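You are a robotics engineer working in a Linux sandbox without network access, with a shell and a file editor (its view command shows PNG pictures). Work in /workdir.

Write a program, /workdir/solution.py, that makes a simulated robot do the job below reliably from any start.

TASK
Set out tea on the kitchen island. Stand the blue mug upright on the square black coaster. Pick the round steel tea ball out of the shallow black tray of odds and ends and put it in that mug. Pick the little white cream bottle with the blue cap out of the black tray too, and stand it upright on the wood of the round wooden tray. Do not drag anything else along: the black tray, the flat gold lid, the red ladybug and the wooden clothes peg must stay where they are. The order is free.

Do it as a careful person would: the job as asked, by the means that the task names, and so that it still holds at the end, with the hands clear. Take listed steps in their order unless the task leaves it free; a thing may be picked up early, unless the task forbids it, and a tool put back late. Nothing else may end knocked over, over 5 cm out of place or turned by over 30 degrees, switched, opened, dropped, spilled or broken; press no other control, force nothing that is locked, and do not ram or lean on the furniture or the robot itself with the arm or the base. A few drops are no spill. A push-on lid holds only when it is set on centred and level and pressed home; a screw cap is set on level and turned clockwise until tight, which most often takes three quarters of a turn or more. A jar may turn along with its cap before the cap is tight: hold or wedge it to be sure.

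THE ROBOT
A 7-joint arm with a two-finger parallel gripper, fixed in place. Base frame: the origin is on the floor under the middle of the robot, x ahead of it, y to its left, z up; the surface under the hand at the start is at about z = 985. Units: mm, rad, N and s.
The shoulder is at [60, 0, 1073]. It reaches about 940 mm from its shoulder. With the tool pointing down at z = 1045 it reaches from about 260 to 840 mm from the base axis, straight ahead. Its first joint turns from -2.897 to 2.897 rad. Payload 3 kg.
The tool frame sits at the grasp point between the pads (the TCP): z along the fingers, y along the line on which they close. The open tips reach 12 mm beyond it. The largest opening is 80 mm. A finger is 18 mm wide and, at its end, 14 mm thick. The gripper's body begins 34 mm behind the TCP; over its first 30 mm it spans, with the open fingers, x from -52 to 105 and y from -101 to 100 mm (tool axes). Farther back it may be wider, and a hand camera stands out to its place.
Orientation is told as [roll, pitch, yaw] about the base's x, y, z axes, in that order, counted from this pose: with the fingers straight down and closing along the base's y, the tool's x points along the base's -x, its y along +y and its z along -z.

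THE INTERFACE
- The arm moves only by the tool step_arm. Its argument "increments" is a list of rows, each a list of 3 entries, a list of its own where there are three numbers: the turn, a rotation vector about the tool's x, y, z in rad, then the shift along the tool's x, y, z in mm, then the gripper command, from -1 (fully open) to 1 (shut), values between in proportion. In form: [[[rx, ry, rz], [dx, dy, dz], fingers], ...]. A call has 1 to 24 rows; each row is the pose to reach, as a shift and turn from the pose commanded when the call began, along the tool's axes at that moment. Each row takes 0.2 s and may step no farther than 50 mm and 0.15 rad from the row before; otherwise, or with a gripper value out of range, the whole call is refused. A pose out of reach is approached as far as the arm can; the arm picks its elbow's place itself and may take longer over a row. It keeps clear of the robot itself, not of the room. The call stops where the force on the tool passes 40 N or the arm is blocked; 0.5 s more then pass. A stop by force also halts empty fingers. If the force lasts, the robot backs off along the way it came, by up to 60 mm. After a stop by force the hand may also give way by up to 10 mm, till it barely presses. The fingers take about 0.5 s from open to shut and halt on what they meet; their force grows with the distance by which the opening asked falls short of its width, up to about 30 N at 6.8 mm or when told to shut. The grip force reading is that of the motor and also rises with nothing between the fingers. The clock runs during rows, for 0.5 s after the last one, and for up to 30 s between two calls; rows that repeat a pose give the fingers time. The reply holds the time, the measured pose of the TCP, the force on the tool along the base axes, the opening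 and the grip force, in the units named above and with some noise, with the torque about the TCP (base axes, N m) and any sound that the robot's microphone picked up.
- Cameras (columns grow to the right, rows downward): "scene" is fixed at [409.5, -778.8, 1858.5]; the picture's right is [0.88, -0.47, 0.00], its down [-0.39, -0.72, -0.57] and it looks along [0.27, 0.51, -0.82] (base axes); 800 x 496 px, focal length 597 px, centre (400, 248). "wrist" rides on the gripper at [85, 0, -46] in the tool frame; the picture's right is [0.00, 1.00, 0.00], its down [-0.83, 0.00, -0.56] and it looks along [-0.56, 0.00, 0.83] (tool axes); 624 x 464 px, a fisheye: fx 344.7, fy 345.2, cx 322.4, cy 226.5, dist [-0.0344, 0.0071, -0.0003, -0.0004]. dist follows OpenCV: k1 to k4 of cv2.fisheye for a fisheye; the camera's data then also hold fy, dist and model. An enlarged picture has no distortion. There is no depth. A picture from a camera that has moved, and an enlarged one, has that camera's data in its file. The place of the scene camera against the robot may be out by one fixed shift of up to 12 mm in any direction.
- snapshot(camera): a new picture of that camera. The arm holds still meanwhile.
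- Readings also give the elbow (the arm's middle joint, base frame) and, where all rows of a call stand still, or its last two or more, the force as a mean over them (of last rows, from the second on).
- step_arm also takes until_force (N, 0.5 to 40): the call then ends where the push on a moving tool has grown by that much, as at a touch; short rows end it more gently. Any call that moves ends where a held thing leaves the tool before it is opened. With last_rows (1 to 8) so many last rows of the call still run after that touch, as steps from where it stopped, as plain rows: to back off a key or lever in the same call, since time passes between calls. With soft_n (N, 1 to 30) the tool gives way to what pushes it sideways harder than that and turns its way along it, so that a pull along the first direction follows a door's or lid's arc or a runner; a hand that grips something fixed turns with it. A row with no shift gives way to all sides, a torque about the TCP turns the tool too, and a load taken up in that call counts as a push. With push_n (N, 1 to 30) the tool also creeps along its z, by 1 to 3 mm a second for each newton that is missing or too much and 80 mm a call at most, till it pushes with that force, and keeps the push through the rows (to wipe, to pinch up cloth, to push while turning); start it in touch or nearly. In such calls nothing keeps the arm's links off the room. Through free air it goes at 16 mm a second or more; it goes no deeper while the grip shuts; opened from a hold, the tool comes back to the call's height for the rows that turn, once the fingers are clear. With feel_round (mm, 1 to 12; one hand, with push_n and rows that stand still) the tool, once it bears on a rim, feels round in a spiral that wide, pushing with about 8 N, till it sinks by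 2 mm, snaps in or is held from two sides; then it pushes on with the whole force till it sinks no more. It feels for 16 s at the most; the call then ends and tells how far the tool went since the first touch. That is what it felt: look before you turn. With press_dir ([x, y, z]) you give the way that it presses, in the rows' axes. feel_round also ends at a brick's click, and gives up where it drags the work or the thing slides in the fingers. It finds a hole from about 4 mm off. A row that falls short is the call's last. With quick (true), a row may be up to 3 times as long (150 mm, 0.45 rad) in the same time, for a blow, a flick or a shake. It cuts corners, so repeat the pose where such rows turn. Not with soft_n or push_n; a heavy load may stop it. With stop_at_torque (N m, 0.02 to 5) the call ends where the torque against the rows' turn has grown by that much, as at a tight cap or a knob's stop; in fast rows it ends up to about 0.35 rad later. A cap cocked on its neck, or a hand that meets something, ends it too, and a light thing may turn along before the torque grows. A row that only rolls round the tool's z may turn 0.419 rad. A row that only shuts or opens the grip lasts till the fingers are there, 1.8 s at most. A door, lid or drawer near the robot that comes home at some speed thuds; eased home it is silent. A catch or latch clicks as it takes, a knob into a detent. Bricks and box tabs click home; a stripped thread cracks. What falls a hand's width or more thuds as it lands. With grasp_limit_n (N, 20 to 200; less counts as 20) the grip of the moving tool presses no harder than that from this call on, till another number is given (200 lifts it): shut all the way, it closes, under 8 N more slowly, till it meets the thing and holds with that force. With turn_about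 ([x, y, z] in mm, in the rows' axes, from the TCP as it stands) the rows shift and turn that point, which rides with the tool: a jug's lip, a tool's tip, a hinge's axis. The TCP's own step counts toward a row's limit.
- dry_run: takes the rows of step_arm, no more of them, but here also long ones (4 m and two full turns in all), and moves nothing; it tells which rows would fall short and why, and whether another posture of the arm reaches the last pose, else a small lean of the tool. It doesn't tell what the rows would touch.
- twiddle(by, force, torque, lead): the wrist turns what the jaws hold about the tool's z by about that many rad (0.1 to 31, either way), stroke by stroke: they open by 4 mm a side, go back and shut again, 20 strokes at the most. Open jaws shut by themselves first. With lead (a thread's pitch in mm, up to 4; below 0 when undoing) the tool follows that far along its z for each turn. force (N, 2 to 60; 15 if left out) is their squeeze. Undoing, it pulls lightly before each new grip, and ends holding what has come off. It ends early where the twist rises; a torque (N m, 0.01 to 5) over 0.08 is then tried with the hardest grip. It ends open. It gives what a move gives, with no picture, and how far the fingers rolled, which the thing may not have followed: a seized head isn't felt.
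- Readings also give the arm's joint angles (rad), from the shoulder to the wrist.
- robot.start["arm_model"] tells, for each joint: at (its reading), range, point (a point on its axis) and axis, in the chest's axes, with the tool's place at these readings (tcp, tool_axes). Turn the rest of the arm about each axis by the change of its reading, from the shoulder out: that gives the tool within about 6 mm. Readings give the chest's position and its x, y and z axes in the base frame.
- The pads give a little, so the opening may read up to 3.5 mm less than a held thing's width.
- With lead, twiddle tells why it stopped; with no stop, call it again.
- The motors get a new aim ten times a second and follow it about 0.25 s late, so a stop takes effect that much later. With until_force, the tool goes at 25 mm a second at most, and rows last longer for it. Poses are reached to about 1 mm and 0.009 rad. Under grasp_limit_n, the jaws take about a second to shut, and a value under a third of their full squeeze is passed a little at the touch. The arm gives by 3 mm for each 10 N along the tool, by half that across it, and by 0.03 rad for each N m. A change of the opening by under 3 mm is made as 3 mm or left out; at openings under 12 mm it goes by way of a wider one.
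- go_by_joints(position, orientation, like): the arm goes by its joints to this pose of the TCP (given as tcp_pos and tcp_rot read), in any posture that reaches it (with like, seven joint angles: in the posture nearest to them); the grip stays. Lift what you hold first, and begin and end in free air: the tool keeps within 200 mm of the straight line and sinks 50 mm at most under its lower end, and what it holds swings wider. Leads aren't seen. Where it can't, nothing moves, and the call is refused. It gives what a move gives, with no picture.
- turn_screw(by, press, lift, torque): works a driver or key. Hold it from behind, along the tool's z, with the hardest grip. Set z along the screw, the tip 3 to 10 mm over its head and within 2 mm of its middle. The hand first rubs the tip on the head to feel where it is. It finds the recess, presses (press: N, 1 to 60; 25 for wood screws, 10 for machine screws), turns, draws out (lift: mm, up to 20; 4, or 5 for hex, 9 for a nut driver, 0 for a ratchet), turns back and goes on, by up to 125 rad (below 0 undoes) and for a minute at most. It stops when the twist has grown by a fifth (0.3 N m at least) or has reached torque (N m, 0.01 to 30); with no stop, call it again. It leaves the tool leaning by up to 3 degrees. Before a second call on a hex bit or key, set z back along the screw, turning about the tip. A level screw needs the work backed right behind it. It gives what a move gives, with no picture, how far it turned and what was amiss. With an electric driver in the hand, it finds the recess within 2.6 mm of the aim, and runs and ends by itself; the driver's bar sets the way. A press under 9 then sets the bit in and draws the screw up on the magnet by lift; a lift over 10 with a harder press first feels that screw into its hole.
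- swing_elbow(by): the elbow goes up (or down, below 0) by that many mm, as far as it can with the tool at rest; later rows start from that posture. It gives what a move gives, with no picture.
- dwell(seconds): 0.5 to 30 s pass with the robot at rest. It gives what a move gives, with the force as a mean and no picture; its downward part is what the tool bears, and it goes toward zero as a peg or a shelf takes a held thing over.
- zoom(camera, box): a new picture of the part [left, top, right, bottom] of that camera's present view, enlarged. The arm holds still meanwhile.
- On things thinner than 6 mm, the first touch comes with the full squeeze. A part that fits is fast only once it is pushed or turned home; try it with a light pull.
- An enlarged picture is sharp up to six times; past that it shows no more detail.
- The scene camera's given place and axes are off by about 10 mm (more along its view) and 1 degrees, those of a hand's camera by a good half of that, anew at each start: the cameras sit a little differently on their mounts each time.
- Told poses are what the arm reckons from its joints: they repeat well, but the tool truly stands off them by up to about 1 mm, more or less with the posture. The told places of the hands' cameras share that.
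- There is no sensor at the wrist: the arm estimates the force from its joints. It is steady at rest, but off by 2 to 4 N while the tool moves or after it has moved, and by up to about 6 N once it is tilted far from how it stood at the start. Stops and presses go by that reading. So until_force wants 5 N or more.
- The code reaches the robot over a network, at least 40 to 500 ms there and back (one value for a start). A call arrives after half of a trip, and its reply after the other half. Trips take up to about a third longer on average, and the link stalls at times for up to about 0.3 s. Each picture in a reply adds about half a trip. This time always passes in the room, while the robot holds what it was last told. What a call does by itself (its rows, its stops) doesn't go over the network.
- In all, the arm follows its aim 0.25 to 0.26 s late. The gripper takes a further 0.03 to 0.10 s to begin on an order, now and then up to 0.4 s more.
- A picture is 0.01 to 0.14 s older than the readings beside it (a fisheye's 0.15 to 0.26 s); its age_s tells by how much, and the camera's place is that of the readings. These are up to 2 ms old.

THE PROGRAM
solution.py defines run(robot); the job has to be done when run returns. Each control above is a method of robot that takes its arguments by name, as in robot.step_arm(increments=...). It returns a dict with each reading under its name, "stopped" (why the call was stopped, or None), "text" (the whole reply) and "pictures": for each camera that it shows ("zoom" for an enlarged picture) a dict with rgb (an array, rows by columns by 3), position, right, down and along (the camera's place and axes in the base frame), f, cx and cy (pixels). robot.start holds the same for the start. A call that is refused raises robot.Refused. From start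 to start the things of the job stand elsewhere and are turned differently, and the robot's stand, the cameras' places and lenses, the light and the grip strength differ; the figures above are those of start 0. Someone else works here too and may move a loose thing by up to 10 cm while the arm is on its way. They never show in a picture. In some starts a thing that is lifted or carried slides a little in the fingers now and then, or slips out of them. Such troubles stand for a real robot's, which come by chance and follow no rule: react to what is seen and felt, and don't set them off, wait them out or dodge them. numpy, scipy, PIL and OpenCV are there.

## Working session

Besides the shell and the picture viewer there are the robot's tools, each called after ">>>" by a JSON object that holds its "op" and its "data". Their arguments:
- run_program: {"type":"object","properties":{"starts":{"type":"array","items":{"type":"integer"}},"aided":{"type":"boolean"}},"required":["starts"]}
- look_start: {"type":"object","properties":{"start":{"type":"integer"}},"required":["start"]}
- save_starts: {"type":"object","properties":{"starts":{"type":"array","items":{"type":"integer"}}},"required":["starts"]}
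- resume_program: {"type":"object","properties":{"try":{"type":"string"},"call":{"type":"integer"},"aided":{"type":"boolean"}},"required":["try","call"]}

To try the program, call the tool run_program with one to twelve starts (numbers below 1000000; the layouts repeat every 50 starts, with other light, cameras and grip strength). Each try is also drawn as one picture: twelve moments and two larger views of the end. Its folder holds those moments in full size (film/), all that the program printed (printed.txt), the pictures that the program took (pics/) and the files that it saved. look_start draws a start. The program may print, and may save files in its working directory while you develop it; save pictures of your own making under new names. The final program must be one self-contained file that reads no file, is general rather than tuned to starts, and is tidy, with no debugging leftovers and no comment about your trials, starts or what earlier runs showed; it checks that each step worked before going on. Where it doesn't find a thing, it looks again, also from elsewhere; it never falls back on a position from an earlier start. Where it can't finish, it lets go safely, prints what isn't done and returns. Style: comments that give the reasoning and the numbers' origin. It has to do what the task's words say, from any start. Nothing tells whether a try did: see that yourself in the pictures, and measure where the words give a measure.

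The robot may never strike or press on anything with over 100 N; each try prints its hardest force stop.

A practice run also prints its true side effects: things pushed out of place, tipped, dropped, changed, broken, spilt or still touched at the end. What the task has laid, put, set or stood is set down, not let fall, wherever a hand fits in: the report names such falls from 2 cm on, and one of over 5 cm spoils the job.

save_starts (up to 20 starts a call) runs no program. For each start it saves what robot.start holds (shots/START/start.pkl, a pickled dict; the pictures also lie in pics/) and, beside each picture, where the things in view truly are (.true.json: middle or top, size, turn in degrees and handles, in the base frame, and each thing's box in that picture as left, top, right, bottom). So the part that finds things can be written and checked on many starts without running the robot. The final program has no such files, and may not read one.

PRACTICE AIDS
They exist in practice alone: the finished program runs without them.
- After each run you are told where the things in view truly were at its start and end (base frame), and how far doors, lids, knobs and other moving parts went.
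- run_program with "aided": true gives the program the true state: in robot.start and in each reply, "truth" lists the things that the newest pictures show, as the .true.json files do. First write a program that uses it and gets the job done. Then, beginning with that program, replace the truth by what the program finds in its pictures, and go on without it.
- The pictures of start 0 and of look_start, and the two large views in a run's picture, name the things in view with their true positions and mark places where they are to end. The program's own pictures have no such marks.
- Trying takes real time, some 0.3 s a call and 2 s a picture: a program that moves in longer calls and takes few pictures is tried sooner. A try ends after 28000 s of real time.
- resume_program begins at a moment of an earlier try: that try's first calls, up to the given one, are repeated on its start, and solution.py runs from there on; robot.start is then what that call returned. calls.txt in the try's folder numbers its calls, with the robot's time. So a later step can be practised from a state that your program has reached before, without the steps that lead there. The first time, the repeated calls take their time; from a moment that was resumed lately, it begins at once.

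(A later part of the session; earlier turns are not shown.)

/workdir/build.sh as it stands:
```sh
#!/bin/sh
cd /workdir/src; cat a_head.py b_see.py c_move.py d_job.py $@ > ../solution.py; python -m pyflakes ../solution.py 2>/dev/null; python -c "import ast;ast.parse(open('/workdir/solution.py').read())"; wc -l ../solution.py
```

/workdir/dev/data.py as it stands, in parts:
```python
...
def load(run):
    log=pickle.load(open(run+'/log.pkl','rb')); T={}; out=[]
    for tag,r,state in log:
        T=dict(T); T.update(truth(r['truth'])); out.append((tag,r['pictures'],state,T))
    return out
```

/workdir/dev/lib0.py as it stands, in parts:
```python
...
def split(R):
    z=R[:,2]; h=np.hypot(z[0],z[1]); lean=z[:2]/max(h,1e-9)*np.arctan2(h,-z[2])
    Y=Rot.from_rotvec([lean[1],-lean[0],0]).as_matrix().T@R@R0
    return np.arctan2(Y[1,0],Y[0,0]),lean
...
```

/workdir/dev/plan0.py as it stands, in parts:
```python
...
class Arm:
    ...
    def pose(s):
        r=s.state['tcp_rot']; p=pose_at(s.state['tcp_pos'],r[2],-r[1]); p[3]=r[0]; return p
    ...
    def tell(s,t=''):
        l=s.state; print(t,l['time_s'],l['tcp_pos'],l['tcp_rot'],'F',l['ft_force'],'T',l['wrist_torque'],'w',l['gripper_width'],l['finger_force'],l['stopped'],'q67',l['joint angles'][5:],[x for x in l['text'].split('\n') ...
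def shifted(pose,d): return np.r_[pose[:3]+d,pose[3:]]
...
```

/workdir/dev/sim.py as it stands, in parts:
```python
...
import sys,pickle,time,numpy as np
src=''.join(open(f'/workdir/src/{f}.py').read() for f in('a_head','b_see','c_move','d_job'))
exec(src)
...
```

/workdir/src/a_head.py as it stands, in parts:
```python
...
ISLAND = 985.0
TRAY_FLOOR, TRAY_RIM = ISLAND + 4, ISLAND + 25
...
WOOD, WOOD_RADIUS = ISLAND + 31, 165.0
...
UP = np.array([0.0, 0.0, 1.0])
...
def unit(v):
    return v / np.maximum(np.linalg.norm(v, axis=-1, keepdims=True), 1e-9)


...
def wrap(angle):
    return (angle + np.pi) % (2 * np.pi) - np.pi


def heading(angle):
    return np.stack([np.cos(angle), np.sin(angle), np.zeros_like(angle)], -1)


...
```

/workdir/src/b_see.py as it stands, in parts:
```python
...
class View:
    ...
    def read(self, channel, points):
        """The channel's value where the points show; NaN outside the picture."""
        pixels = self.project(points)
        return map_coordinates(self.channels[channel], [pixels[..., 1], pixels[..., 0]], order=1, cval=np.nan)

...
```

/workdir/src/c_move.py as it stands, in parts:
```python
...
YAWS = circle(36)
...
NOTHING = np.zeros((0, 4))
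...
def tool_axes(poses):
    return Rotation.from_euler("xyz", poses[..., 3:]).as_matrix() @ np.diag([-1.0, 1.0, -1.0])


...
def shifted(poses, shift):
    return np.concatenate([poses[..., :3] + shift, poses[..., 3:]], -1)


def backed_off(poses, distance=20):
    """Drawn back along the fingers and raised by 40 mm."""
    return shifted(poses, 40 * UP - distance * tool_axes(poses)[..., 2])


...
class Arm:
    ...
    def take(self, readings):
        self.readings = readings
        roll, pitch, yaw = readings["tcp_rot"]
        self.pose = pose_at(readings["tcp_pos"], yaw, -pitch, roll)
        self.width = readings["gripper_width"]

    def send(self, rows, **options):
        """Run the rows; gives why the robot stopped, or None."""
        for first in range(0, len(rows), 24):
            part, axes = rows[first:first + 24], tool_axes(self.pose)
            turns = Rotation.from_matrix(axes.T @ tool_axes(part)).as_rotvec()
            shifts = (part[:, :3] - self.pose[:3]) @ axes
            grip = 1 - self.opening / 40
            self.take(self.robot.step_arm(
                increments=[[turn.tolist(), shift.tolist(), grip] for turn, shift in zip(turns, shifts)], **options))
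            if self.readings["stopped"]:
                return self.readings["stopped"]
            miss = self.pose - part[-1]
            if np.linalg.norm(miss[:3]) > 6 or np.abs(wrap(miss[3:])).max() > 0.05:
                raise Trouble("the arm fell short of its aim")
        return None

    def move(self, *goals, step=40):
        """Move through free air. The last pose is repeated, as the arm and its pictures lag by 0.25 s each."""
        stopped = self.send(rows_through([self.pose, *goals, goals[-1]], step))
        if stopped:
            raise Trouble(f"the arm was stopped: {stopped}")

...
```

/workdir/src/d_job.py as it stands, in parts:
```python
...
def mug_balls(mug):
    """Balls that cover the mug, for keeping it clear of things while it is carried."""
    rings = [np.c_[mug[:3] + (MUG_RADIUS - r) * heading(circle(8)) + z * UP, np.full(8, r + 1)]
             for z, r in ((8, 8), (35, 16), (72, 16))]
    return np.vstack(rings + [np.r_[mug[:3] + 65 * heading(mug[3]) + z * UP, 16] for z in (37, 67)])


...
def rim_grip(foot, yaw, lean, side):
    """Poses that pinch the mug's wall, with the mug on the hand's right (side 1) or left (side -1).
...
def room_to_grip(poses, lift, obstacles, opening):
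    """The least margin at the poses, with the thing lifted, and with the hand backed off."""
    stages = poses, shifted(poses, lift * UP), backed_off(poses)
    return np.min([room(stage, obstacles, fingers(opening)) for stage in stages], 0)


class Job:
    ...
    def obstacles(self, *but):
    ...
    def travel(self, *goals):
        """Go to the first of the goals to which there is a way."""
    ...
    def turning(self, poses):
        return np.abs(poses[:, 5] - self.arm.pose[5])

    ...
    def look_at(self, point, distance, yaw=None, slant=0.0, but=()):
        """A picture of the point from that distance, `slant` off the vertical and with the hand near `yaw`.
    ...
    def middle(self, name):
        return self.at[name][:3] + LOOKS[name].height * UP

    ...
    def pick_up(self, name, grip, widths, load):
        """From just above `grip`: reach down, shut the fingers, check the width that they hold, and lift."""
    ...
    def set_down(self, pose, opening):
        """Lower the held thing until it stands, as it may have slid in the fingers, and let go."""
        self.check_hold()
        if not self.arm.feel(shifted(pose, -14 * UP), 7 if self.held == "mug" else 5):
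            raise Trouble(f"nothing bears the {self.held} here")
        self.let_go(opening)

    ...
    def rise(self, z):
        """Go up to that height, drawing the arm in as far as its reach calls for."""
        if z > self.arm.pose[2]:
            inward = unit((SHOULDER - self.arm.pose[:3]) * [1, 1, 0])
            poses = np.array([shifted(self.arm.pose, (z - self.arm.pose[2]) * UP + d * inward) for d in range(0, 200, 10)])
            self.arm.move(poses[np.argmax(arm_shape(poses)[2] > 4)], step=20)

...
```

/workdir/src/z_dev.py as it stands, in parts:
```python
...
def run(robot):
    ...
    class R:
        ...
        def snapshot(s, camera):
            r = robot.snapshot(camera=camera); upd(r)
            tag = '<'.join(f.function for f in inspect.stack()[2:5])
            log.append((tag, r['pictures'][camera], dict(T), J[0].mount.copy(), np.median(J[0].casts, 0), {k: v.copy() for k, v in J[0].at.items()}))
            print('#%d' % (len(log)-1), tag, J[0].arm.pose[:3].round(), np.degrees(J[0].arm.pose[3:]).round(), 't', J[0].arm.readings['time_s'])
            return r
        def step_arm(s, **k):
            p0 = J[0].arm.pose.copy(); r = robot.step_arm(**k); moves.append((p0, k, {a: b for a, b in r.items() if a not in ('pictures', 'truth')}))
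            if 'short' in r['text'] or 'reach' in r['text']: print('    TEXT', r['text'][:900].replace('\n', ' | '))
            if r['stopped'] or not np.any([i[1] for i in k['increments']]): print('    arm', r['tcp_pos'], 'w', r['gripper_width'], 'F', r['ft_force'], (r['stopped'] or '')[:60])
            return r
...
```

```bash
cd /workdir && cat > dev/t_mv.py <<'E'
import sys,pickle,numpy as np
exec(''.join(open(f'/workdir/src/{f}.py').read() for f in('a_head','b_see','c_move')))
np.set_printoptions(suppress=True,precision=0,linewidth=200)
for run in sys.argv[1:]:
    m=pickle.load(open(f'/workdir/runs/{run.replace("/","_start")}/moves.pkl','rb')); print('==',run)
    for p0,k,r in m:
        inc=k['increments']
        if inc[0][2]>0.9 and (r['gripper_width']<12):
            ax=tool_axes(p0); P=np.array([p0[:3]+ax@i[1] for i in inc])
            print('t %.1f'%r['time_s'],'n',len(inc),'from',p0[:3],np.degrees(p0[3:]),'zmax %.0f'%P[:,2].max(),'at',np.array(r['tcp_pos']),np.degrees(r['tcp_rot']),'w',r['gripper_width'],'ff',r['finger_force'],'F',r['ft_force'],'T',r['wrist_torque'],(r['stopped'] or '')[:28],[l for l in r['text'].split('\n') if 'ound' in l or 'thud' in l])
E
python dev/t_mv.py 015/15 015/16 015/3
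```

```text
== 015/15
t 173.0 n 3 from [ 469.  570. 1063.] [ -0. -27.  90.] zmax 1063 at [ 469.  570. 1064.] [  0. -27.  90.] w 5.9 ff 35.1 F [0.1, 0.1, 0.4] T [0.02, 0.25, -0.01]  []
t 175.0 n 5 from [ 469.  570. 1064.] [  0. -27.  90.] zmax 1103 at [ 470.  570. 1103.] [ -0. -27.  90.] w 6.2 ff 34.8 F [0.5, -1.0, -2.6] T [0.03, -0.15, -0.13]  []
t 178.2 n 12 from [ 470.  570. 1103.] [ -0. -27.  90.] zmax 1127 at [ 244.  696. 1128.] [ -0. -27.  80.] w 0.0 ff 25.3 F [1.4, -0.3, 0.2] T [-0.04, 0.08, -0.02] stopped in row 11: the held  []
t 179.8 n 3 from [ 244.  696. 1128.] [ -0. -27.  80.] zmax 1128 at [ 244.  695. 1128.] [ -0. -27.  81.] w 0.0 ff 25.0 F [1.1, -0.1, 0.9] T [-0.09, 0.03, 0.05]  []
t 181.4 n 4 from [ 244.  695. 1128.] [ -0. -27.  81.] zmax 1178 at [ 244.  695. 1178.] [ -0. -27.  81.] w 0.0 ff 25.4 F [0.8, 0.3, 0.1] T [0.0, -0.06, -0.19]  []
t 187.4 n 24 from [ 244.  695. 1178.] [ -0. -27.  81.] zmax 1199 at [ 321.  620. 1199.] [ -0.  28. -16.] w 0.0 ff 25.5 F [-0.7, 0.8, 0.1] T [0.03, -0.09, 0.07]  []
t 189.3 n 4 from [ 321.  620. 1199.] [ -0.  28. -16.] zmax 1200 at [ 291.  668. 1199.] [  0.  30. -20.] w 0.0 ff 24.9 F [0.2, -0.4, 0.4] T [0.22, 0.04, -0.02]  []
t 196.2 n 24 from [ 291.  668. 1199.] [  0.  30. -20.] zmax 1273 at [ 242.  585. 1273.] [  0. -16.  81.] w 0.0 ff 25.3 F [0.5, -0.5, 0.6] T [0.15, 0.06, -0.17]  []
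t 198.9 n 5 from [ 242.  585. 1273.] [  0. -16.  81.] zmax 1276 at [ 203.  631. 1276.] [ -0. -20.  90.] w 0.0 ff 25.1 F [1.5, -1.1, 1.0] T [0.01, -0.03, 0.03]  []
t 205.9 n 24 from [ 203.  631. 1276.] [ -0. -20.  90.] zmax 1306 at [  93.  601. 1307.] [   0.   28. -164.] w 0.0 ff 24.8 F [0.8, -0.3, 1.0] T [-0.05, 0.11, -0.19]  []
t 207.8 n 4 from [  93.  601. 1307.] [  0.  28. 196.] zmax 1308 at [  92.  660. 1308.] [   0.   30. -160.] w 0.0 ff 25.2 F [1.0, -1.5, 0.5] T [-0.05, 0.01, 0.12]  []
t 213.2 n 11 from [  92.  660. 1308.] [  0.  30. 200.] zmax 1357 at [ 158.  582. 1356.] [  -0.   30. -110.] w 0.0 ff 24.9 F [1.8, -2.2, 2.2] T [-0.02, 0.15, -0.07]  []
t 220.7 n 24 from [ 158.  582. 1356.] [ -0.  30. 250.] zmax 1369 at [ 114.  554. 1368.] [ -0.   6. 125.] w 0.0 ff 25.4 F [1.9, -0.2, 0.2] T [-0.05, 0.23, -0.11]  []
t 225.4 n 18 from [ 114.  554. 1368.] [ -0.   6. 125.] zmax 1377 at [  74.  594. 1377.] [  0. -10.  40.] w 0.0 ff 24.9 F [0.4, -0.8, 1.4] T [0.07, 0.01, -0.1]  []
t 232.4 n 19 from [  74.  594. 1377.] [  0. -10.  40.] zmax 1394 at [ 364.  505. 1395.] [ -0. -30. 130.] w 0.0 ff 25.7 F [0.8, 0.0, 0.6] T [-0.06, 0.08, -0.03]  []
t 240.5 n 21 from [ 364.  505. 1395.] [ -0. -30. 130.] zmax 1395 at [  15.  657. 1259.] [  -0.   30. -170.] w 0.0 ff 25.6 F [1.1, -1.2, 0.3] T [0.08, 0.07, -0.16]  []
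t 244.3 n 9 from [  15.  657. 1259.] [ -0.  30. 190.] zmax 1259 at [ 142.  628. 1200.] [  -0.   30. -130.] w 0.0 ff 24.8 F [0.3, -0.8, 0.5] T [-0.15, 0.03, -0.05]  []
t 251.3 n 24 from [ 142.  628. 1200.] [ -0.  30. 230.] zmax 1233 at [ 242.  530. 1233.] [-0. 30. 86.] w 0.0 ff 25.2 F [0.7, -0.7, -0.4] T [0.11, 0.07, -0.13]  []
t 256.4 n 21 from [ 242.  530. 1233.] [-0. 30. 86.] zmax 1259 at [ 295.  646. 1258.] [ -0.  30. -30.] w 0.0 ff 24.8 F [-0.1, 0.3, 0.9] T [0.05, -0.16, 0.04]  []
t 263.4 n 24 from [ 295.  646. 1258.] [ -0.  30. -30.] zmax 1329 at [ 182.  585. 1329.] [ -0. -10.  80.] w 0.0 ff 25.4 F [0.4, -0.7, 0.1] T [-0.01, 0.0, 0.02]  []
t 265.0 n 3 from [ 182.  585. 1329.] [ -0. -10.  80.] zmax 1329 at [ 192.  644. 1330.] [  0. -10.  79.] w 0.0 ff 25.4 F [1.9, -1.5, 0.9] T [0.01, 0.09, 0.0]  []
t 272.1 n 24 from [ 192.  644. 1330.] [  0. -10.  79.] zmax 1353 at [ 100.  577. 1353.] [   0.   25. -165.] w 0.0 ff 25.2 F [0.8, -0.3, 1.4] T [0.0, 0.28, -0.16]  []
t 274.3 n 6 from [ 100.  577. 1353.] [  0.  25. 195.] zmax 1357 at [  92.  637. 1357.] [   0.   30. -150.] w 0.0 ff 25.0 F [1.3, -2.6, 1.6] T [-0.02, 0.16, 0.05]  []
t 278.8 n 9 from [  92.  637. 1357.] [  0.  30. 210.] zmax 1405 at [ 155.  571. 1405.] [   0.   30. -110.] w 0.0 ff 25.3 F [1.5, 0.4, -0.4] T [-0.18, 0.14, 0.04]  []
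t 286.7 n 24 from [ 155.  571. 1405.] [  0.  30. 250.] zmax 1421 at [ 121.  528. 1421.] [  0. -11. 133.] w 0.0 ff 24.7 F [1.5, 0.9, 0.3] T [-0.03, 0.09, -0.02]  []
t 292.1 n 18 from [ 121.  528. 1421.] [  0. -11. 133.] zmax 1433 at [  54.  575. 1434.] [ -0. -20.  40.] w 0.0 ff 24.8 F [-0.5, 0.4, -0.2] T [-0.14, -0.13, -0.09]  []
t 300.3 n 21 from [  54.  575. 1434.] [ -0. -20.  40.] zmax 1434 at [ 290.  670. 1200.] [  0.  30. -20.] w 0.0 ff 25.4 F [0.7, -1.0, 1.3] T [0.19, -0.01, -0.05]  []
t 307.3 n 24 from [ 290.  670. 1200.] [  0.  30. -20.] zmax 1273 at [ 242.  586. 1272.] [  0. -16.  81.] w 0.0 ff 24.8 F [-0.8, -0.3, -1.1] T [0.08, -0.05, -0.1]  []
t 309.2 n 5 from [ 242.  586. 1272.] [  0. -16.  81.] zmax 1276 at [ 203.  630. 1276.] [  0. -20.  90.] w 0.0 ff 25.5 F [0.5, -0.9, 0.2] T [0.08, -0.09, 0.04]  []
t 316.2 n 24 from [ 203.  630. 1276.] [  0. -20.  90.] zmax 1306 at [  93.  602. 1306.] [   0.   28. -165.] w 0.0 ff 24.9 F [-0.5, -0.3, -0.3] T [-0.03, -0.01, -0.25]  []
t 318.3 n 4 from [  93.  602. 1306.] [  0.  28. 195.] zmax 1308 at [  92.  660. 1308.] [  -1.   30. -160.] w 0.0 ff 25.3 F [0.3, -1.7, 0.6] T [0.09, -0.01, -0.03]  []
t 322.9 n 11 from [  92.  660. 1308.] [ -1.  30. 200.] zmax 1357 at [ 159.  582. 1357.] [   0.   30. -110.] w 0.0 ff 25.4 F [0.6, -0.4, 1.6] T [-0.07, 0.11, -0.01]  []
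t 330.4 n 24 from [ 159.  582. 1357.] [  0.  30. 250.] zmax 1369 at [ 114.  554. 1370.] [  0.   6. 125.] w 0.0 ff 25.2 F [1.3, -0.7, 0.0] T [0.07, 0.26, -0.14]  []
t 335.1 n 18 from [ 114.  554. 1370.] [  0.   6. 125.] zmax 1377 at [  75.  593. 1377.] [  0. -10.  40.] w 0.0 ff 25.0 F [1.7, -1.1, -0.1] T [-0.05, 0.14, -0.13]  []
t 341.8 n 19 from [  75.  593. 1377.] [  0. -10.  40.] zmax 1394 at [ 364.  508. 1394.] [  0. -30. 130.] w 0.0 ff 25.2 F [-0.9, -0.2, 2.0] T [0.02, -0.22, 0.04]  []
t 349.4 n 21 from [ 364.  508. 1394.] [  0. -30. 130.] zmax 1394 at [  16.  655. 1259.] [  -0.   30. -170.] w 0.0 ff 25.0 F [1.5, -0.3, -0.3] T [-0.13, 0.05, -0.14]  []
t 353.1 n 9 from [  16.  655. 1259.] [ -0.  30. 190.] zmax 1259 at [ 142.  628. 1200.] [   0.   30. -130.] w 0.0 ff 24.9 F [0.9, -1.5, 0.6] T [-0.1, 0.02, -0.12]  []
t 360.5 n 24 from [ 142.  628. 1200.] [  0.  30. 230.] zmax 1232 at [ 242.  530. 1232.] [ 0. 30. 86.] w 0.0 ff 25.4 F [1.0, -0.5, -0.2] T [0.05, 0.13, -0.21]  []
t 365.7 n 21 from [ 242.  530. 1232.] [ 0. 30. 86.] zmax 1259 at [ 294.  647. 1259.] [  0.  30. -30.] w 0.0 ff 24.7 F [-1.5, 0.7, 0.7] T [-0.08, -0.21, -0.11]  []
t 372.8 n 24 from [ 294.  647. 1259.] [  0.  30. -30.] zmax 1329 at [ 182.  585. 1329.] [  0. -10.  80.] w 0.0 ff 25.2 F [2.0, -0.3, 0.4] T [0.01, 0.19, -0.12]  []
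t 374.5 n 3 from [ 182.  585. 1329.] [  0. -10.  80.] zmax 1329 at [ 193.  642. 1329.] [  0. -10.  80.] w 0.0 ff 25.4 F [0.8, -0.5, 1.8] T [0.03, 0.04, -0.16]  []
t 381.8 n 24 from [ 193.  642. 1329.] [  0. -10.  80.] zmax 1353 at [  99.  579. 1354.] [   0.   25. -166.] w 0.0 ff 25.4 F [0.4, -0.1, 0.0] T [-0.16, 0.0, -0.16]  []
t 384.0 n 6 from [  99.  579. 1354.] [  0.  25. 194.] zmax 1357 at [  92.  637. 1356.] [  -0.   30. -150.] w 0.0 ff 25.0 F [-0.2, -1.0, 0.9] T [-0.09, -0.07, -0.17]  []
t 388.5 n 9 from [  92.  637. 1356.] [ -0.  30. 210.] zmax 1405 at [ 155.  570. 1405.] [   0.   30. -110.] w 0.0 ff 25.4 F [0.7, 0.2, 0.0] T [-0.21, -0.05, -0.05]  []
t 396.3 n 24 from [ 155.  570. 1405.] [  0.  30. 250.] zmax 1421 at [ 121.  527. 1421.] [  0. -11. 133.] w 0.0 ff 24.7 F [1.0, 0.3, -0.6] T [-0.07, 0.18, -0.21]  []
t 400.9 n 18 from [ 121.  527. 1421.] [  0. -11. 133.] zmax 1433 at [  53.  577. 1433.] [ -0. -20.  40.] w 0.0 ff 25.3 F [-0.2, 0.1, 0.0] T [-0.09, -0.09, -0.23]  []
t 408.5 n 21 from [  53.  577. 1433.] [ -0. -20.  40.] zmax 1433 at [ 290.  670. 1200.] [  0.  30. -20.] w 0.0 ff 25.1 F [0.0, 0.6, 0.6] T [-0.05, -0.14, -0.09]  []
t 415.3 n 24 from [ 290.  670. 1200.] [  0.  30. -20.] zmax 1273 at [ 242.  586. 1273.] [  0. -16.  81.] w 0.0 ff 25.2 F [1.4, 0.3, 0.3] T [-0.1, 0.17, -0.08]  []
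t 417.4 n 5 from [ 242.  586. 1273.] [  0. -16.  81.] zmax 1276 at [ 201.  630. 1276.] [ -0. -20.  90.] w 0.0 ff 25.7 F [1.0, 0.0, 1.1] T [-0.11, -0.02, -0.12]  []
t 424.6 n 24 from [ 201.  630. 1276.] [ -0. -20.  90.] zmax 1306 at [  94.  602. 1306.] [  -0.   28. -164.] w 0.0 ff 25.1 F [-0.8, -1.0, -0.2] T [0.05, -0.05, -0.24]  []
t 426.3 n 4 from [  94.  602. 1306.] [ -0.  28. 196.] zmax 1308 at [  93.  661. 1308.] [   0.   30. -160.] w 0.0 ff 25.3 F [1.9, 0.0, 1.3] T [-0.23, 0.16, -0.12]  []
t 430.9 n 11 from [  93.  661. 1308.] [  0.  30. 200.] zmax 1357 at [ 158.  580. 1356.] [   0.   30. -110.] w 0.0 ff 25.2 F [0.0, -0.2, 1.0] T [-0.07, -0.05, -0.05]  []
t 438.6 n 24 from [ 158.  580. 1356.] [  0.  30. 250.] zmax 1369 at [ 115.  554. 1369.] [  0.   7. 125.] w 0.0 ff 25.6 F [0.6, -0.6, -1.6] T [-0.09, 0.15, -0.16]  []
t 443.2 n 18 from [ 115.  554. 1369.] [  0.   7. 125.] zmax 1377 at [  73.  593. 1378.] [  0. -10.  40.] w 0.0 ff 24.9 F [1.7, -1.1, 0.8] T [0.19, 0.18, -0.07]  []
t 450.4 n 20 from [  73.  593. 1378.] [  0. -10.  40.] zmax 1394 at [ 365.  507. 1395.] [  0. -30. 130.] w 0.0 ff 24.6 F [0.4, -1.1, 1.1] T [-0.11, 0.0, -0.03]  []
t 455.6 n 9 from [ 365.  507. 1395.] [  0. -30. 130.] zmax 1395 at [ 277.  338. 1272.] [ -0.  -0. 130.] w 0.0 ff 25.3 F [-0.1, -1.2, -0.8] T [0.08, 0.09, -0.05]  []
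== 015/16
t 105.7 n 5 from [ 453.  467. 1103.] [ -0. -24. -20.] zmax 1143 at [ 453.  467. 1143.] [  0. -24. -20.] w 0.0 ff 21.2 F [0.9, -2.0, -2.0] T [0.28, 0.05, 0.01] stopped in row 5: the held t []
t 107.0 n 3 from [ 453.  467. 1143.] [  0. -24. -20.] zmax 1143 at [ 453.  467. 1143.] [  0. -24. -20.] w 0.0 ff 20.7 F [0.6, -2.1, -1.5] T [0.25, 0.03, 0.01]  []
t 108.2 n 3 from [ 453.  467. 1143.] [  0. -24. -20.] zmax 1181 at [ 453.  467. 1181.] [  0. -24. -20.] w 0.0 ff 20.9 F [0.1, -0.7, -1.8] T [0.2, 0.03, -0.01]  []
t 111.3 n 11 from [ 453.  467. 1181.] [  0. -24. -20.] zmax 1232 at [ 508.  448. 1232.] [  0.  30. -20.] w 0.0 ff 21.1 F [1.2, -0.2, -1.3] T [0.19, 0.17, -0.15]  []
t 209.9 n 3 from [ 166.  295. 1068.] [  0. -40. 200.] zmax 1068 at [ 166.  295. 1068.] [  -0.  -40. -160.] w 6.4 ff 26.6 F [1.2, -1.0, -0.6] T [0.01, 0.36, -0.1]  []
t 211.5 n 5 from [ 166.  295. 1068.] [ -0. -40. 200.] zmax 1108 at [ 165.  294. 1108.] [   1.  -40. -160.] w 4.0 ff 27.0 F [2.5, -0.6, -6.5] T [-0.35, 0.5, -0.06]  []
t 216.2 n 24 from [ 165.  294. 1108.] [  1. -40. 200.] zmax 1151 at [ 352.  242. 1142.] [  1. -40.  75.] w 0.0 ff 21.2 F [0.9, 2.6, -0.8] T [0.05, 0.22, -0.03] stopped in row 20: the held  []
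t 217.4 n 3 from [ 352.  242. 1142.] [  1. -40.  75.] zmax 1142 at [ 352.  242. 1142.] [  0. -40.  75.] w 0.0 ff 21.0 F [1.5, 2.5, -0.4] T [0.03, 0.27, 0.01]  []
t 218.6 n 3 from [ 352.  242. 1142.] [  0. -40.  75.] zmax 1181 at [ 352.  242. 1181.] [  0. -40.  75.] w 0.0 ff 21.4 F [-0.3, 2.2, -2.6] T [0.12, 0.04, -0.36]  []
t 222.5 n 15 from [ 352.  242. 1181.] [  0. -40.  75.] zmax 1181 at [ 627.  312. 1146.] [ 0. 30. 80.] w 0.0 ff 21.5 F [0.5, -3.4, 0.2] T [0.17, 0.14, -0.12]  []
t 225.9 n 9 from [ 627.  312. 1146.] [ 0. 30. 80.] zmax 1205 at [ 403.  290. 1204.] [-0. 30. 80.] w 0.0 ff 20.6 F [1.8, -1.1, -0.8] T [0.11, 0.3, -0.02]  []
t 228.2 n 5 from [ 403.  290. 1204.] [-0. 30. 80.] zmax 1205 at [ 318.  310. 1205.] [-0. 30. 80.] w 0.0 ff 21.5 F [1.0, -3.3, -1.2] T [0.3, 0.18, -0.06]  []
t 240.4 n 3 from [ 280.  227. 1068.] [  0. -40. 130.] zmax 1068 at [ 281.  227. 1068.] [ -0. -40. 130.] w 6.0 ff 27.0 F [1.3, 1.3, -1.0] T [0.12, 0.16, 0.35]  []
t 242.1 n 5 from [ 281.  227. 1068.] [ -0. -40. 130.] zmax 1108 at [ 280.  227. 1107.] [  1. -40. 130.] w 6.0 ff 26.5 F [1.1, 1.6, -5.4] T [-0.01, 0.29, -0.1]  []
t 244.6 n 24 from [ 280.  227. 1107.] [  1. -40. 130.] zmax 1169 at [ 328.  182. 1149.] [  0. -40. 123.] w 0.0 ff 21.4 F [0.6, 1.9, -0.1] T [-0.3, 0.01, 0.07] stopped in row 5: the held t []
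t 245.9 n 3 from [ 328.  182. 1149.] [  0. -40. 123.] zmax 1149 at [ 328.  182. 1149.] [  0. -40. 123.] w 0.0 ff 21.3 F [1.1, 1.5, -0.1] T [-0.24, 0.06, 0.07]  []
t 247.1 n 3 from [ 328.  182. 1149.] [  0. -40. 123.] zmax 1181 at [ 328.  181. 1182.] [  0. -40. 123.] w 0.0 ff 21.3 F [2.0, 1.2, -2.2] T [0.05, 0.22, 0.05]  []
t 250.8 n 14 from [ 328.  181. 1182.] [  0. -40. 123.] zmax 1182 at [ 563.  302. 1146.] [ -0.  30. 120.] w 0.0 ff 21.1 F [-0.5, -2.0, -0.1] T [0.25, 0.19, 0.15]  []
t 254.1 n 9 from [ 563.  302. 1146.] [ -0.  30. 120.] zmax 1205 at [ 334.  251. 1206.] [  0.  30. 120.] w 0.0 ff 21.5 F [1.8, -3.1, 0.0] T [0.32, 0.43, -0.1]  []
t 259.4 n 20 from [ 334.  251. 1206.] [  0.  30. 120.] zmax 1274 at [ 369.  206. 1273.] [  -1.   10. -150.] w 0.0 ff 21.3 F [1.4, -1.1, -2.1] T [0.31, 0.16, 0.09]  []
t 262.0 n 6 from [ 369.  206. 1273.] [ -1.  10. 210.] zmax 1273 at [ 275.  165. 1214.] [   0.   20. -150.] w 0.0 ff 21.1 F [1.5, -0.9, -2.2] T [0.34, 0.25, 0.02]  []
t 268.0 n 24 from [ 275.  165. 1214.] [  0.  20. 210.] zmax 1250 at [ 310.  189. 1250.] [ 0. 14. 58.] w 0.0 ff 21.0 F [-0.9, -2.2, -1.1] T [0.1, 0.04, 0.0]  []
t 272.0 n 17 from [ 310.  189. 1250.] [ 0. 14. 58.] zmax 1274 at [ 331.  206. 1274.] [ -0.  10. -40.] w 0.0 ff 20.3 F [0.3, 0.6, -1.5] T [0.09, 0.26, 0.0]  []
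t 277.4 n 20 from [ 331.  206. 1274.] [ -0.  10. -40.] zmax 1321 at [ 329.  178. 1321.] [ 0. 10. 70.] w 0.0 ff 21.2 F [1.1, -3.3, -2.4] T [0.4, 0.24, -0.23]  []
t 283.1 n 20 from [ 329.  178. 1321.] [ 0. 10. 70.] zmax 1369 at [ 375.  201. 1369.] [   0.   10. -180.] w 0.0 ff 21.2 F [0.6, -0.8, 0.6] T [0.3, 0.15, 0.0]  []
t 286.6 n 8 from [ 375.  201. 1369.] [  0.  10. 180.] zmax 1369 at [ 278.  198. 1205.] [ -0.  30. 180.] w 0.0 ff 21.1 F [0.4, -1.0, 0.6] T [0.33, 0.2, -0.05]  []
t 292.7 n 24 from [ 278.  198. 1205.] [ -0.  30. 180.] zmax 1238 at [ 337.  136. 1239.] [-0. 30. 24.] w 0.0 ff 21.0 F [2.7, -2.7, -1.5] T [0.08, 0.41, -0.16]  []
t 296.5 n 16 from [ 337.  136. 1239.] [-0. 30. 24.] zmax 1259 at [ 373.   98. 1259.] [ -0.  30. -70.] w 0.0 ff 21.4 F [2.0, 1.6, -2.5] T [0.14, 0.26, 0.13]  []
t 302.4 n 22 from [ 373.   98. 1259.] [ -0.  30. -70.] zmax 1321 at [ 317.  183. 1321.] [ 0. 10. 40.] w 0.0 ff 21.4 F [1.0, -1.4, -1.7] T [0.21, 0.21, -0.15]  []
t 309.1 n 24 from [ 317.  183. 1321.] [ 0. 10. 40.] zmax 1321 at [ 692.  304. 1258.] [  0.  30. 140.] w 0.0 ff 21.2 F [0.1, -1.2, -0.4] T [0.09, 0.18, -0.01]  []
t 312.8 n 13 from [ 692.  304. 1258.] [  0.  30. 140.] zmax 1258 at [ 293.  235. 1204.] [ -0.  30. 140.] w 0.0 ff 21.3 F [2.2, -3.1, -1.5] T [0.34, 0.37, -0.14]  []
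t 318.9 n 24 from [ 293.  235. 1204.] [ -0.  30. 140.] zmax 1241 at [ 321.  139. 1242.] [  0.  30. -16.] w 0.0 ff 21.5 F [1.8, 0.8, -1.3] T [-0.14, 0.42, 0.01]  []
t 322.2 n 13 from [ 321.  139. 1242.] [  0.  30. -16.] zmax 1259 at [ 337.   91. 1259.] [  0.  30. -90.] w 0.0 ff 21.0 F [1.5, 1.0, -0.9] T [0.06, 0.25, 0.1]  []
t 328.0 n 22 from [ 337.   91. 1259.] [  0.  30. -90.] zmax 1321 at [ 314.  190. 1322.] [ 0. 10. 20.] w 0.0 ff 21.2 F [1.8, -2.9, -1.7] T [0.42, 0.22, -0.14]  []
t 333.6 n 20 from [ 314.  190. 1322.] [ 0. 10. 20.] zmax 1369 at [ 361.  168. 1368.] [  0.  10. 130.] w 0.0 ff 20.7 F [0.7, -0.8, -2.2] T [0.09, 0.19, -0.1]  []
t 340.2 n 24 from [ 361.  168. 1368.] [  0.  10. 130.] zmax 1393 at [ 345.   98. 1393.] [  0.  23. -14.] w 0.0 ff 20.6 F [1.0, 0.3, -2.2] T [0.0, 0.27, 0.11]  []
t 343.6 n 14 from [ 345.   98. 1393.] [  0.  23. -14.] zmax 1405 at [ 336.   60. 1405.] [ -0.  30. -90.] w 0.0 ff 21.1 F [0.6, 1.5, -1.2] T [0.04, 0.15, -0.05]  []
t 350.5 n 23 from [ 336.   60. 1405.] [ -0.  30. -90.] zmax 1464 at [ 270.  174. 1464.] [ 0. 10. 20.] w 0.0 ff 21.0 F [2.4, -0.6, -2.2] T [0.09, 0.39, -0.17]  []
t 356.4 n 15 from [ 270.  174. 1464.] [ 0. 10. 20.] zmax 1464 at [ 627.  314. 1147.] [ 0. 30. 80.] w 0.0 ff 21.4 F [1.0, -1.0, -0.8] T [-0.08, 0.17, -0.02]  []
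t 360.0 n 10 from [ 627.  314. 1147.] [ 0. 30. 80.] zmax 1205 at [ 346.  255. 1204.] [-0. 30. 80.] w 0.0 ff 21.0 F [1.8, -4.2, -1.3] T [0.28, 0.21, -0.19]  []
t 365.6 n 22 from [ 346.  255. 1204.] [-0. 30. 80.] zmax 1274 at [ 344.  200. 1274.] [   0.   10. -170.] w 0.0 ff 21.3 F [2.8, -0.5, -2.3] T [0.11, 0.47, -0.07]  []
t 368.3 n 6 from [ 344.  200. 1274.] [  0.  10. 190.] zmax 1274 at [ 279.  189. 1204.] [   0.   30. -170.] w 0.0 ff 20.8 F [1.8, -0.3, 0.0] T [0.25, 0.25, 0.08]  []
t 374.3 n 24 from [ 279.  189. 1204.] [  0.  30. 190.] zmax 1246 at [ 309.  199. 1247.] [ 0. 18. 45.] w 0.0 ff 21.0 F [1.1, -0.1, -1.4] T [0.04, 0.13, -0.26]  []
t 378.4 n 17 from [ 309.  199. 1247.] [ 0. 18. 45.] zmax 1274 at [ 331.  205. 1273.] [ -0.  10. -50.] w 0.0 ff 21.3 F [0.9, -1.2, -1.9] T [0.34, 0.09, -0.1]  []
t 383.6 n 19 from [ 331.  205. 1273.] [ -0.  10. -50.] zmax 1321 at [ 323.  179. 1321.] [ 0. 10. 60.] w 0.0 ff 21.1 F [0.0, -0.8, -2.4] T [0.23, 0.05, -0.12]  []
t 389.0 n 19 from [ 323.  179. 1321.] [ 0. 10. 60.] zmax 1369 at [ 374.  192. 1369.] [ -0.  10. 170.] w 0.0 ff 20.9 F [1.6, -1.6, -2.0] T [0.3, 0.26, -0.13]  []
t 395.7 n 24 from [ 374.  192. 1369.] [ -0.  10. 170.] zmax 1390 at [ 366.  118. 1390.] [-0. 21. 26.] w 0.0 ff 20.9 F [2.3, -1.2, -0.7] T [0.28, 0.38, -0.13]  []
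t 400.1 n 19 from [ 366.  118. 1390.] [-0. 21. 26.] zmax 1405 at [ 359.   64. 1406.] [ -0.  30. -80.] w 0.0 ff 20.9 F [1.4, 3.7, -1.0] T [-0.16, 0.26, 0.11]  []
t 406.8 n 22 from [ 359.   64. 1406.] [ -0.  30. -80.] zmax 1464 at [ 276.  164. 1464.] [ 0. 10. 30.] w 0.0 ff 20.9 F [1.9, -0.8, -1.0] T [0.19, 0.27, -0.09]  []
t 414.2 n 23 from [ 276.  164. 1464.] [ 0. 10. 30.] zmax 1464 at [ 692.  306. 1259.] [  0.  30. 140.] w 0.0 ff 21.4 F [1.5, -1.6, -1.0] T [0.04, 0.27, -0.03]  []
t 418.0 n 13 from [ 692.  306. 1259.] [  0.  30. 140.] zmax 1259 at [ 291.  236. 1204.] [ -0.  30. 140.] w 0.0 ff 21.2 F [1.2, -2.3, -1.0] T [0.27, 0.32, -0.11]  []
t 424.1 n 24 from [ 291.  236. 1204.] [ -0.  30. 140.] zmax 1241 at [ 321.  139. 1241.] [ -0.  30. -16.] w 0.0 ff 21.3 F [1.1, 1.4, -2.9] T [-0.09, 0.36, 0.01]  []
t 428.0 n 13 from [ 321.  139. 1241.] [ -0.  30. -16.] zmax 1259 at [ 335.   92. 1259.] [ -0.  30. -90.] w 0.0 ff 21.3 F [0.9, 3.2, -0.9] T [-0.09, 0.22, -0.03]  []
t 433.8 n 22 from [ 335.   92. 1259.] [ -0.  30. -90.] zmax 1321 at [ 314.  191. 1322.] [ 0. 10. 20.] w 0.0 ff 21.1 F [2.7, -1.3, -1.9] T [0.19, 0.28, -0.2]  []
t 439.6 n 20 from [ 314.  191. 1322.] [ 0. 10. 20.] zmax 1369 at [ 360.  169. 1369.] [ -0.  10. 130.] w 0.0 ff 21.0 F [1.6, -2.8, -1.3] T [0.29, 0.29, -0.17]  []
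t 446.4 n 24 from [ 360.  169. 1369.] [ -0.  10. 130.] zmax 1393 at [ 344.   98. 1393.] [ -0.  23. -15.] w 0.0 ff 21.4 F [2.2, -0.6, -2.6] T [0.18, 0.41, -0.03]  []
t 449.8 n 14 from [ 344.   98. 1393.] [ -0.  23. -15.] zmax 1405 at [ 335.   61. 1406.] [ -0.  30. -90.] w 0.0 ff 20.9 F [1.4, 2.1, -0.5] T [0.07, 0.27, 0.07]  []
t 456.5 n 22 from [ 335.   61. 1406.] [ -0.  30. -90.] zmax 1464 at [ 270.  176. 1463.] [-0. 10. 20.] w 0.0 ff 21.2 F [3.4, -1.5, -1.7] T [0.19, 0.39, -0.02]  []
t 462.4 n 15 from [ 270.  176. 1463.] [-0. 10. 20.] zmax 1463 at [ 628.  314. 1149.] [-0. 30. 80.] w 0.0 ff 21.6 F [0.8, -2.9, -1.2] T [0.21, 0.24, -0.02]  []
t 465.9 n 10 from [ 628.  314. 1149.] [-0. 30. 80.] zmax 1205 at [ 344.  257. 1204.] [ 0. 30. 80.] w 0.0 ff 21.3 F [-0.9, -2.5, -1.0] T [0.22, 0.11, -0.05]  []
t 471.6 n 22 from [ 344.  257. 1204.] [ 0. 30. 80.] zmax 1274 at [ 343.  200. 1274.] [   0.   10. -170.] w 0.0 ff 21.1 F [0.5, -0.2, -1.1] T [0.26, 0.18, -0.14]  []
t 474.2 n 6 from [ 343.  200. 1274.] [  0.  10. 190.] zmax 1274 at [ 279.  189. 1204.] [  -0.   30. -170.] w 0.0 ff 21.1 F [0.7, 0.6, 0.9] T [0.34, 0.33, -0.05]  []
t 480.3 n 24 from [ 279.  189. 1204.] [ -0.  30. 190.] zmax 1246 at [ 310.  199. 1246.] [-0. 18. 45.] w 0.0 ff 21.6 F [0.8, -1.4, 0.2] T [0.12, 0.19, -0.11]  []
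t 484.3 n 17 from [ 310.  199. 1246.] [-0. 18. 45.] zmax 1274 at [ 330.  205. 1274.] [  0.  10. -50.] w 0.0 ff 20.7 F [1.2, -0.9, -2.2] T [0.27, 0.34, -0.13]  []
t 489.6 n 20 from [ 330.  205. 1274.] [  0.  10. -50.] zmax 1321 at [ 323.  178. 1321.] [ 0. 10. 60.] w 0.0 ff 20.9 F [2.4, -2.8, -3.7] T [0.45, 0.31, -0.25]  []
t 495.3 n 20 from [ 323.  178. 1321.] [ 0. 10. 60.] zmax 1369 at [ 373.  193. 1370.] [  0.  10. 170.] w 0.0 ff 21.1 F [1.0, -1.2, -3.1] T [0.14, 0.2, -0.05]  []
t 502.1 n 24 from [ 373.  193. 1370.] [  0.  10. 170.] zmax 1390 at [ 366.  118. 1390.] [ 0. 22. 26.] w 0.0 ff 20.7 F [1.5, -0.4, 0.1] T [0.18, 0.17, -0.14]  []
t 506.6 n 19 from [ 366.  118. 1390.] [ 0. 22. 26.] zmax 1405 at [ 359.   63. 1405.] [ -0.  30. -80.] w 0.0 ff 21.5 F [1.7, 1.4, -0.2] T [0.12, 0.18, 0.0]  []
t 513.1 n 22 from [ 359.   63. 1405.] [ -0.  30. -80.] zmax 1464 at [ 275.  164. 1464.] [-0. 10. 30.] w 0.0 ff 21.0 F [2.4, -1.6, -1.4] T [0.25, 0.19, -0.12]  []
t 517.5 n 9 from [ 275.  164. 1464.] [-0. 10. 30.] zmax 1464 at [ 338.  286. 1273.] [ 0.  0. 30.] w 0.0 ff 21.2 F [2.2, -1.7, -0.1] T [0.12, 0.17, -0.08]  []
== 015/3
t 158.5 n 3 from [ 392.  672. 1069.] [  0. -40. 100.] zmax 1069 at [ 391.  672. 1069.] [ -0. -40. 100.] w 6.4 ff 22.1 F [-0.2, -2.0, 2.1] T [0.3, -0.26, 0.08]  []
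t 160.2 n 5 from [ 391.  672. 1069.] [ -0. -40. 100.] zmax 1108 at [ 391.  672. 1107.] [  1. -40. 100.] w 6.4 ff 22.0 F [-0.5, -1.4, -4.3] T [0.32, -0.04, -0.26]  []
t 163.6 n 13 from [ 391.  672. 1107.] [  1. -40. 100.] zmax 1132 at [  94.  701. 1132.] [  0. -40. 120.] w 6.4 ff 21.4 F [-1.1, -1.3, -3.8] T [0.25, -0.06, -0.19]  []
t 166.2 n 13 from [  94.  701. 1132.] [  0. -40. 120.] zmax 1129 at [  94.  701. 1110.] [ -0. -40. 120.] w 6.4 ff 21.5 F [-1.7, -1.4, -0.9] T [0.06, -0.33, -0.19] stopped in row 10: the force []
t 167.3 n 2 from [  94.  701. 1110.] [ -0. -40. 120.] zmax 1113 at [  94.  701. 1112.] [  0. -40. 120.] w 6.4 ff 22.2 F [-2.2, -0.8, -3.5] T [0.09, -0.13, -0.23]  []
t 168.7 n 7 from [  94.  701. 1112.] [  0. -40. 120.] zmax 1109 at [  94.  702. 1110.] [ -0. -40. 120.] w 6.4 ff 22.0 F [-1.1, -0.7, -2.4] T [0.07, -0.1, -0.07] stopped in row 4: the force  []
```

View /workdir/runs/015_start16/film.png

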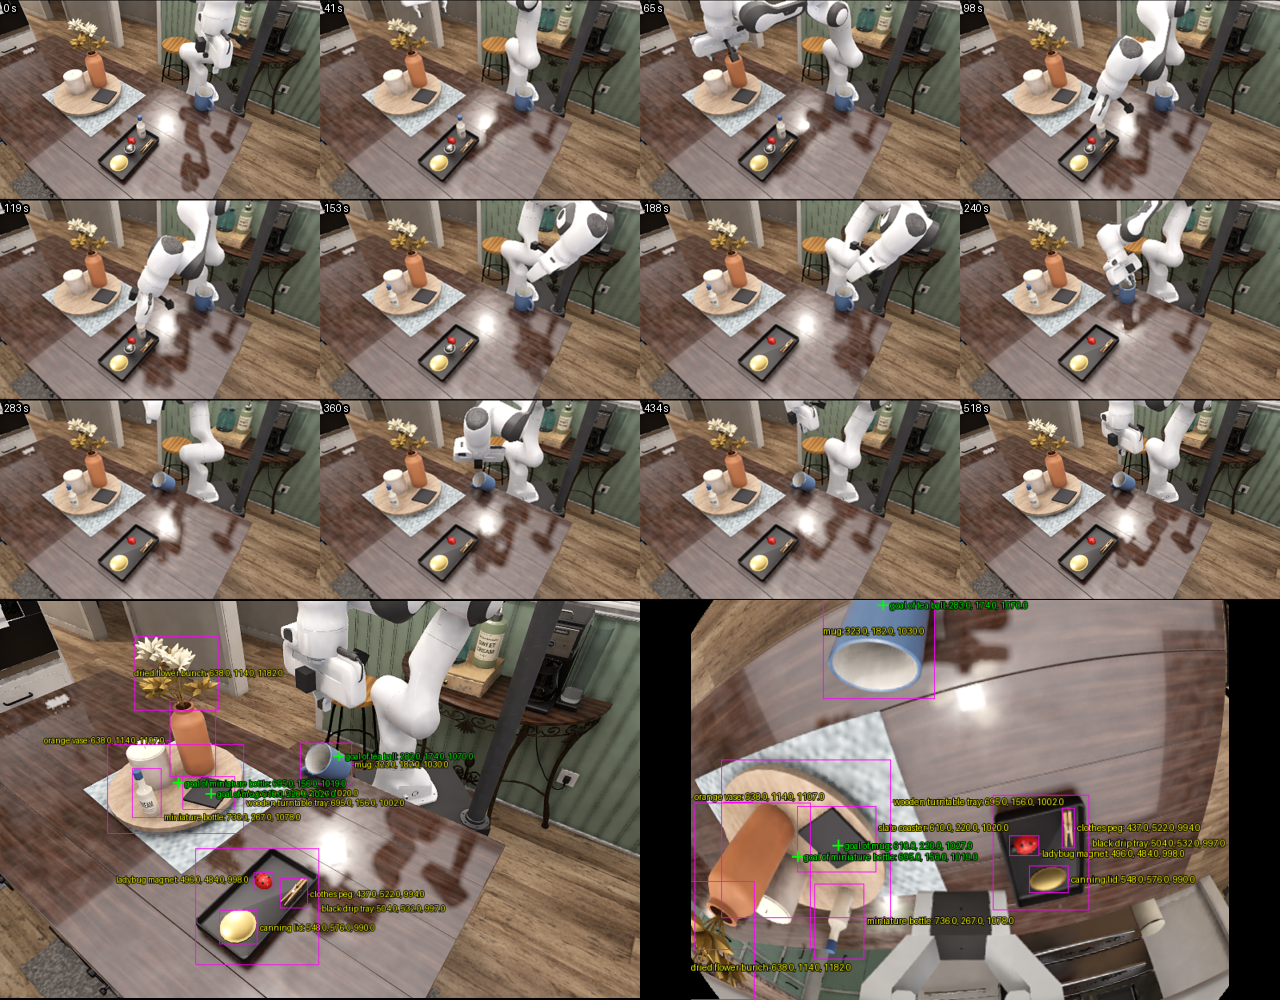

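```bash
cd /workdir && cat > src/x1.py <<'E'


def experiment(robot):
    job = Job(robot); job.vase_doubt = 0
    S = {}
    def truth():
        r = robot.snapshot(camera="wrist")
        for o in r["truth"]:
            S[o["name"]] = o
        o = S["mug"]; y = np.radians(o["yaw"])
        return np.r_[np.array(o["centre"][:2]) - 19.5 * heading(y)[:2], o["centre"][2] - 46, y], o["tilt"]
    for o in robot.start["truth"]: S[o["name"]] = o
    o = S["mug"]; y = np.radians(o["yaw"]); home = np.r_[np.array(o["centre"][:2]) - 19.5 * heading(y)[:2], ISLAND, y]
    w = S["wooden turntable tray"]; a = np.radians(w["yaw"])
    job.at = dict(mug=home.copy(), wood=np.r_[w["centre"][:2], ISLAND, 0], vase=np.r_[np.array(w["centre"][:2]) + 70 * heading(a)[:2], WOOD, 0],
                  bottle=np.r_[S["miniature bottle"]["centre"][:2], TRAY_FLOOR, 0])
    home[:2] += 40 * unit((job.at["wood"] - home)[:2])
    away = unit((np.array(S["black drip tray"]["centre"]) + np.array(w["centre"])) / 2 - home[:3]) * [1, 1, 0]
    for n in range(10):
        lean, extra = (0.0, 6) if n % 2 else (np.radians(40), 0)
        mug = job.at["mug"]
        best = None
        for side in (1, -1):
            picks = shifted(rim_grip(mug, YAWS, lean, side), -extra * UP)
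            m = np.minimum(np.minimum(room_to_grip(picks, 60, job.obstacles("mug"), 26), 30), 100 * (np.abs(wrap(YAWS + side * np.pi / 2 - mug[3])) - 0.6)) - job.turning(picks)
            if best is None or m.max() > best[0]: best = m.max(), picks[m.argmax()]
        pick = best[1]; job.arm.opening = 26; log = "CYCLE %d lean %.0f" % (n, np.degrees(lean))
        def rel(tag):
            q, tilt = truth(); d = (q[:3] - job.arm.pose[:3]) - (mug[:3] - pick[:3])
            return " | %s w %.1f d %s tilt %d" % (tag, job.arm.width, d.round().astype(int), tilt)
        try:
            job.travel(backed_off(pick))
            job.pick_up("mug", pick, (2, 11), mug_balls(mug)); log += rel("lift")
            base = shifted(pick, home[:3] - mug[:3])
            job.arm.move(shifted(base, 50 * UP + 60 * away), shifted(base, 50 * UP - 20 * away), shifted(base, 50 * UP + 60 * away), shifted(base, 25 * UP), step=30); log += rel("carry")
            job.set_down(base, 26)
        except Trouble as t:
            log += " LOST " + str(t)[20:45]
            job.held, job.load = None, NOTHING; job.rise(1150)
        job.arm.opening = 80
        q, tilt = truth(); job.at["mug"] = q; job.look_at(job.middle("mug"), 250, but=["mug"]); q, tilt = truth(); job.at["mug"] = np.r_[q[:2], ISLAND, q[3]]
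        print(log, "end tilt", tilt)
        if tilt > 10: break
E
./build.sh z_dev.py x1.py
```

```text
1268 ../solution.py
```

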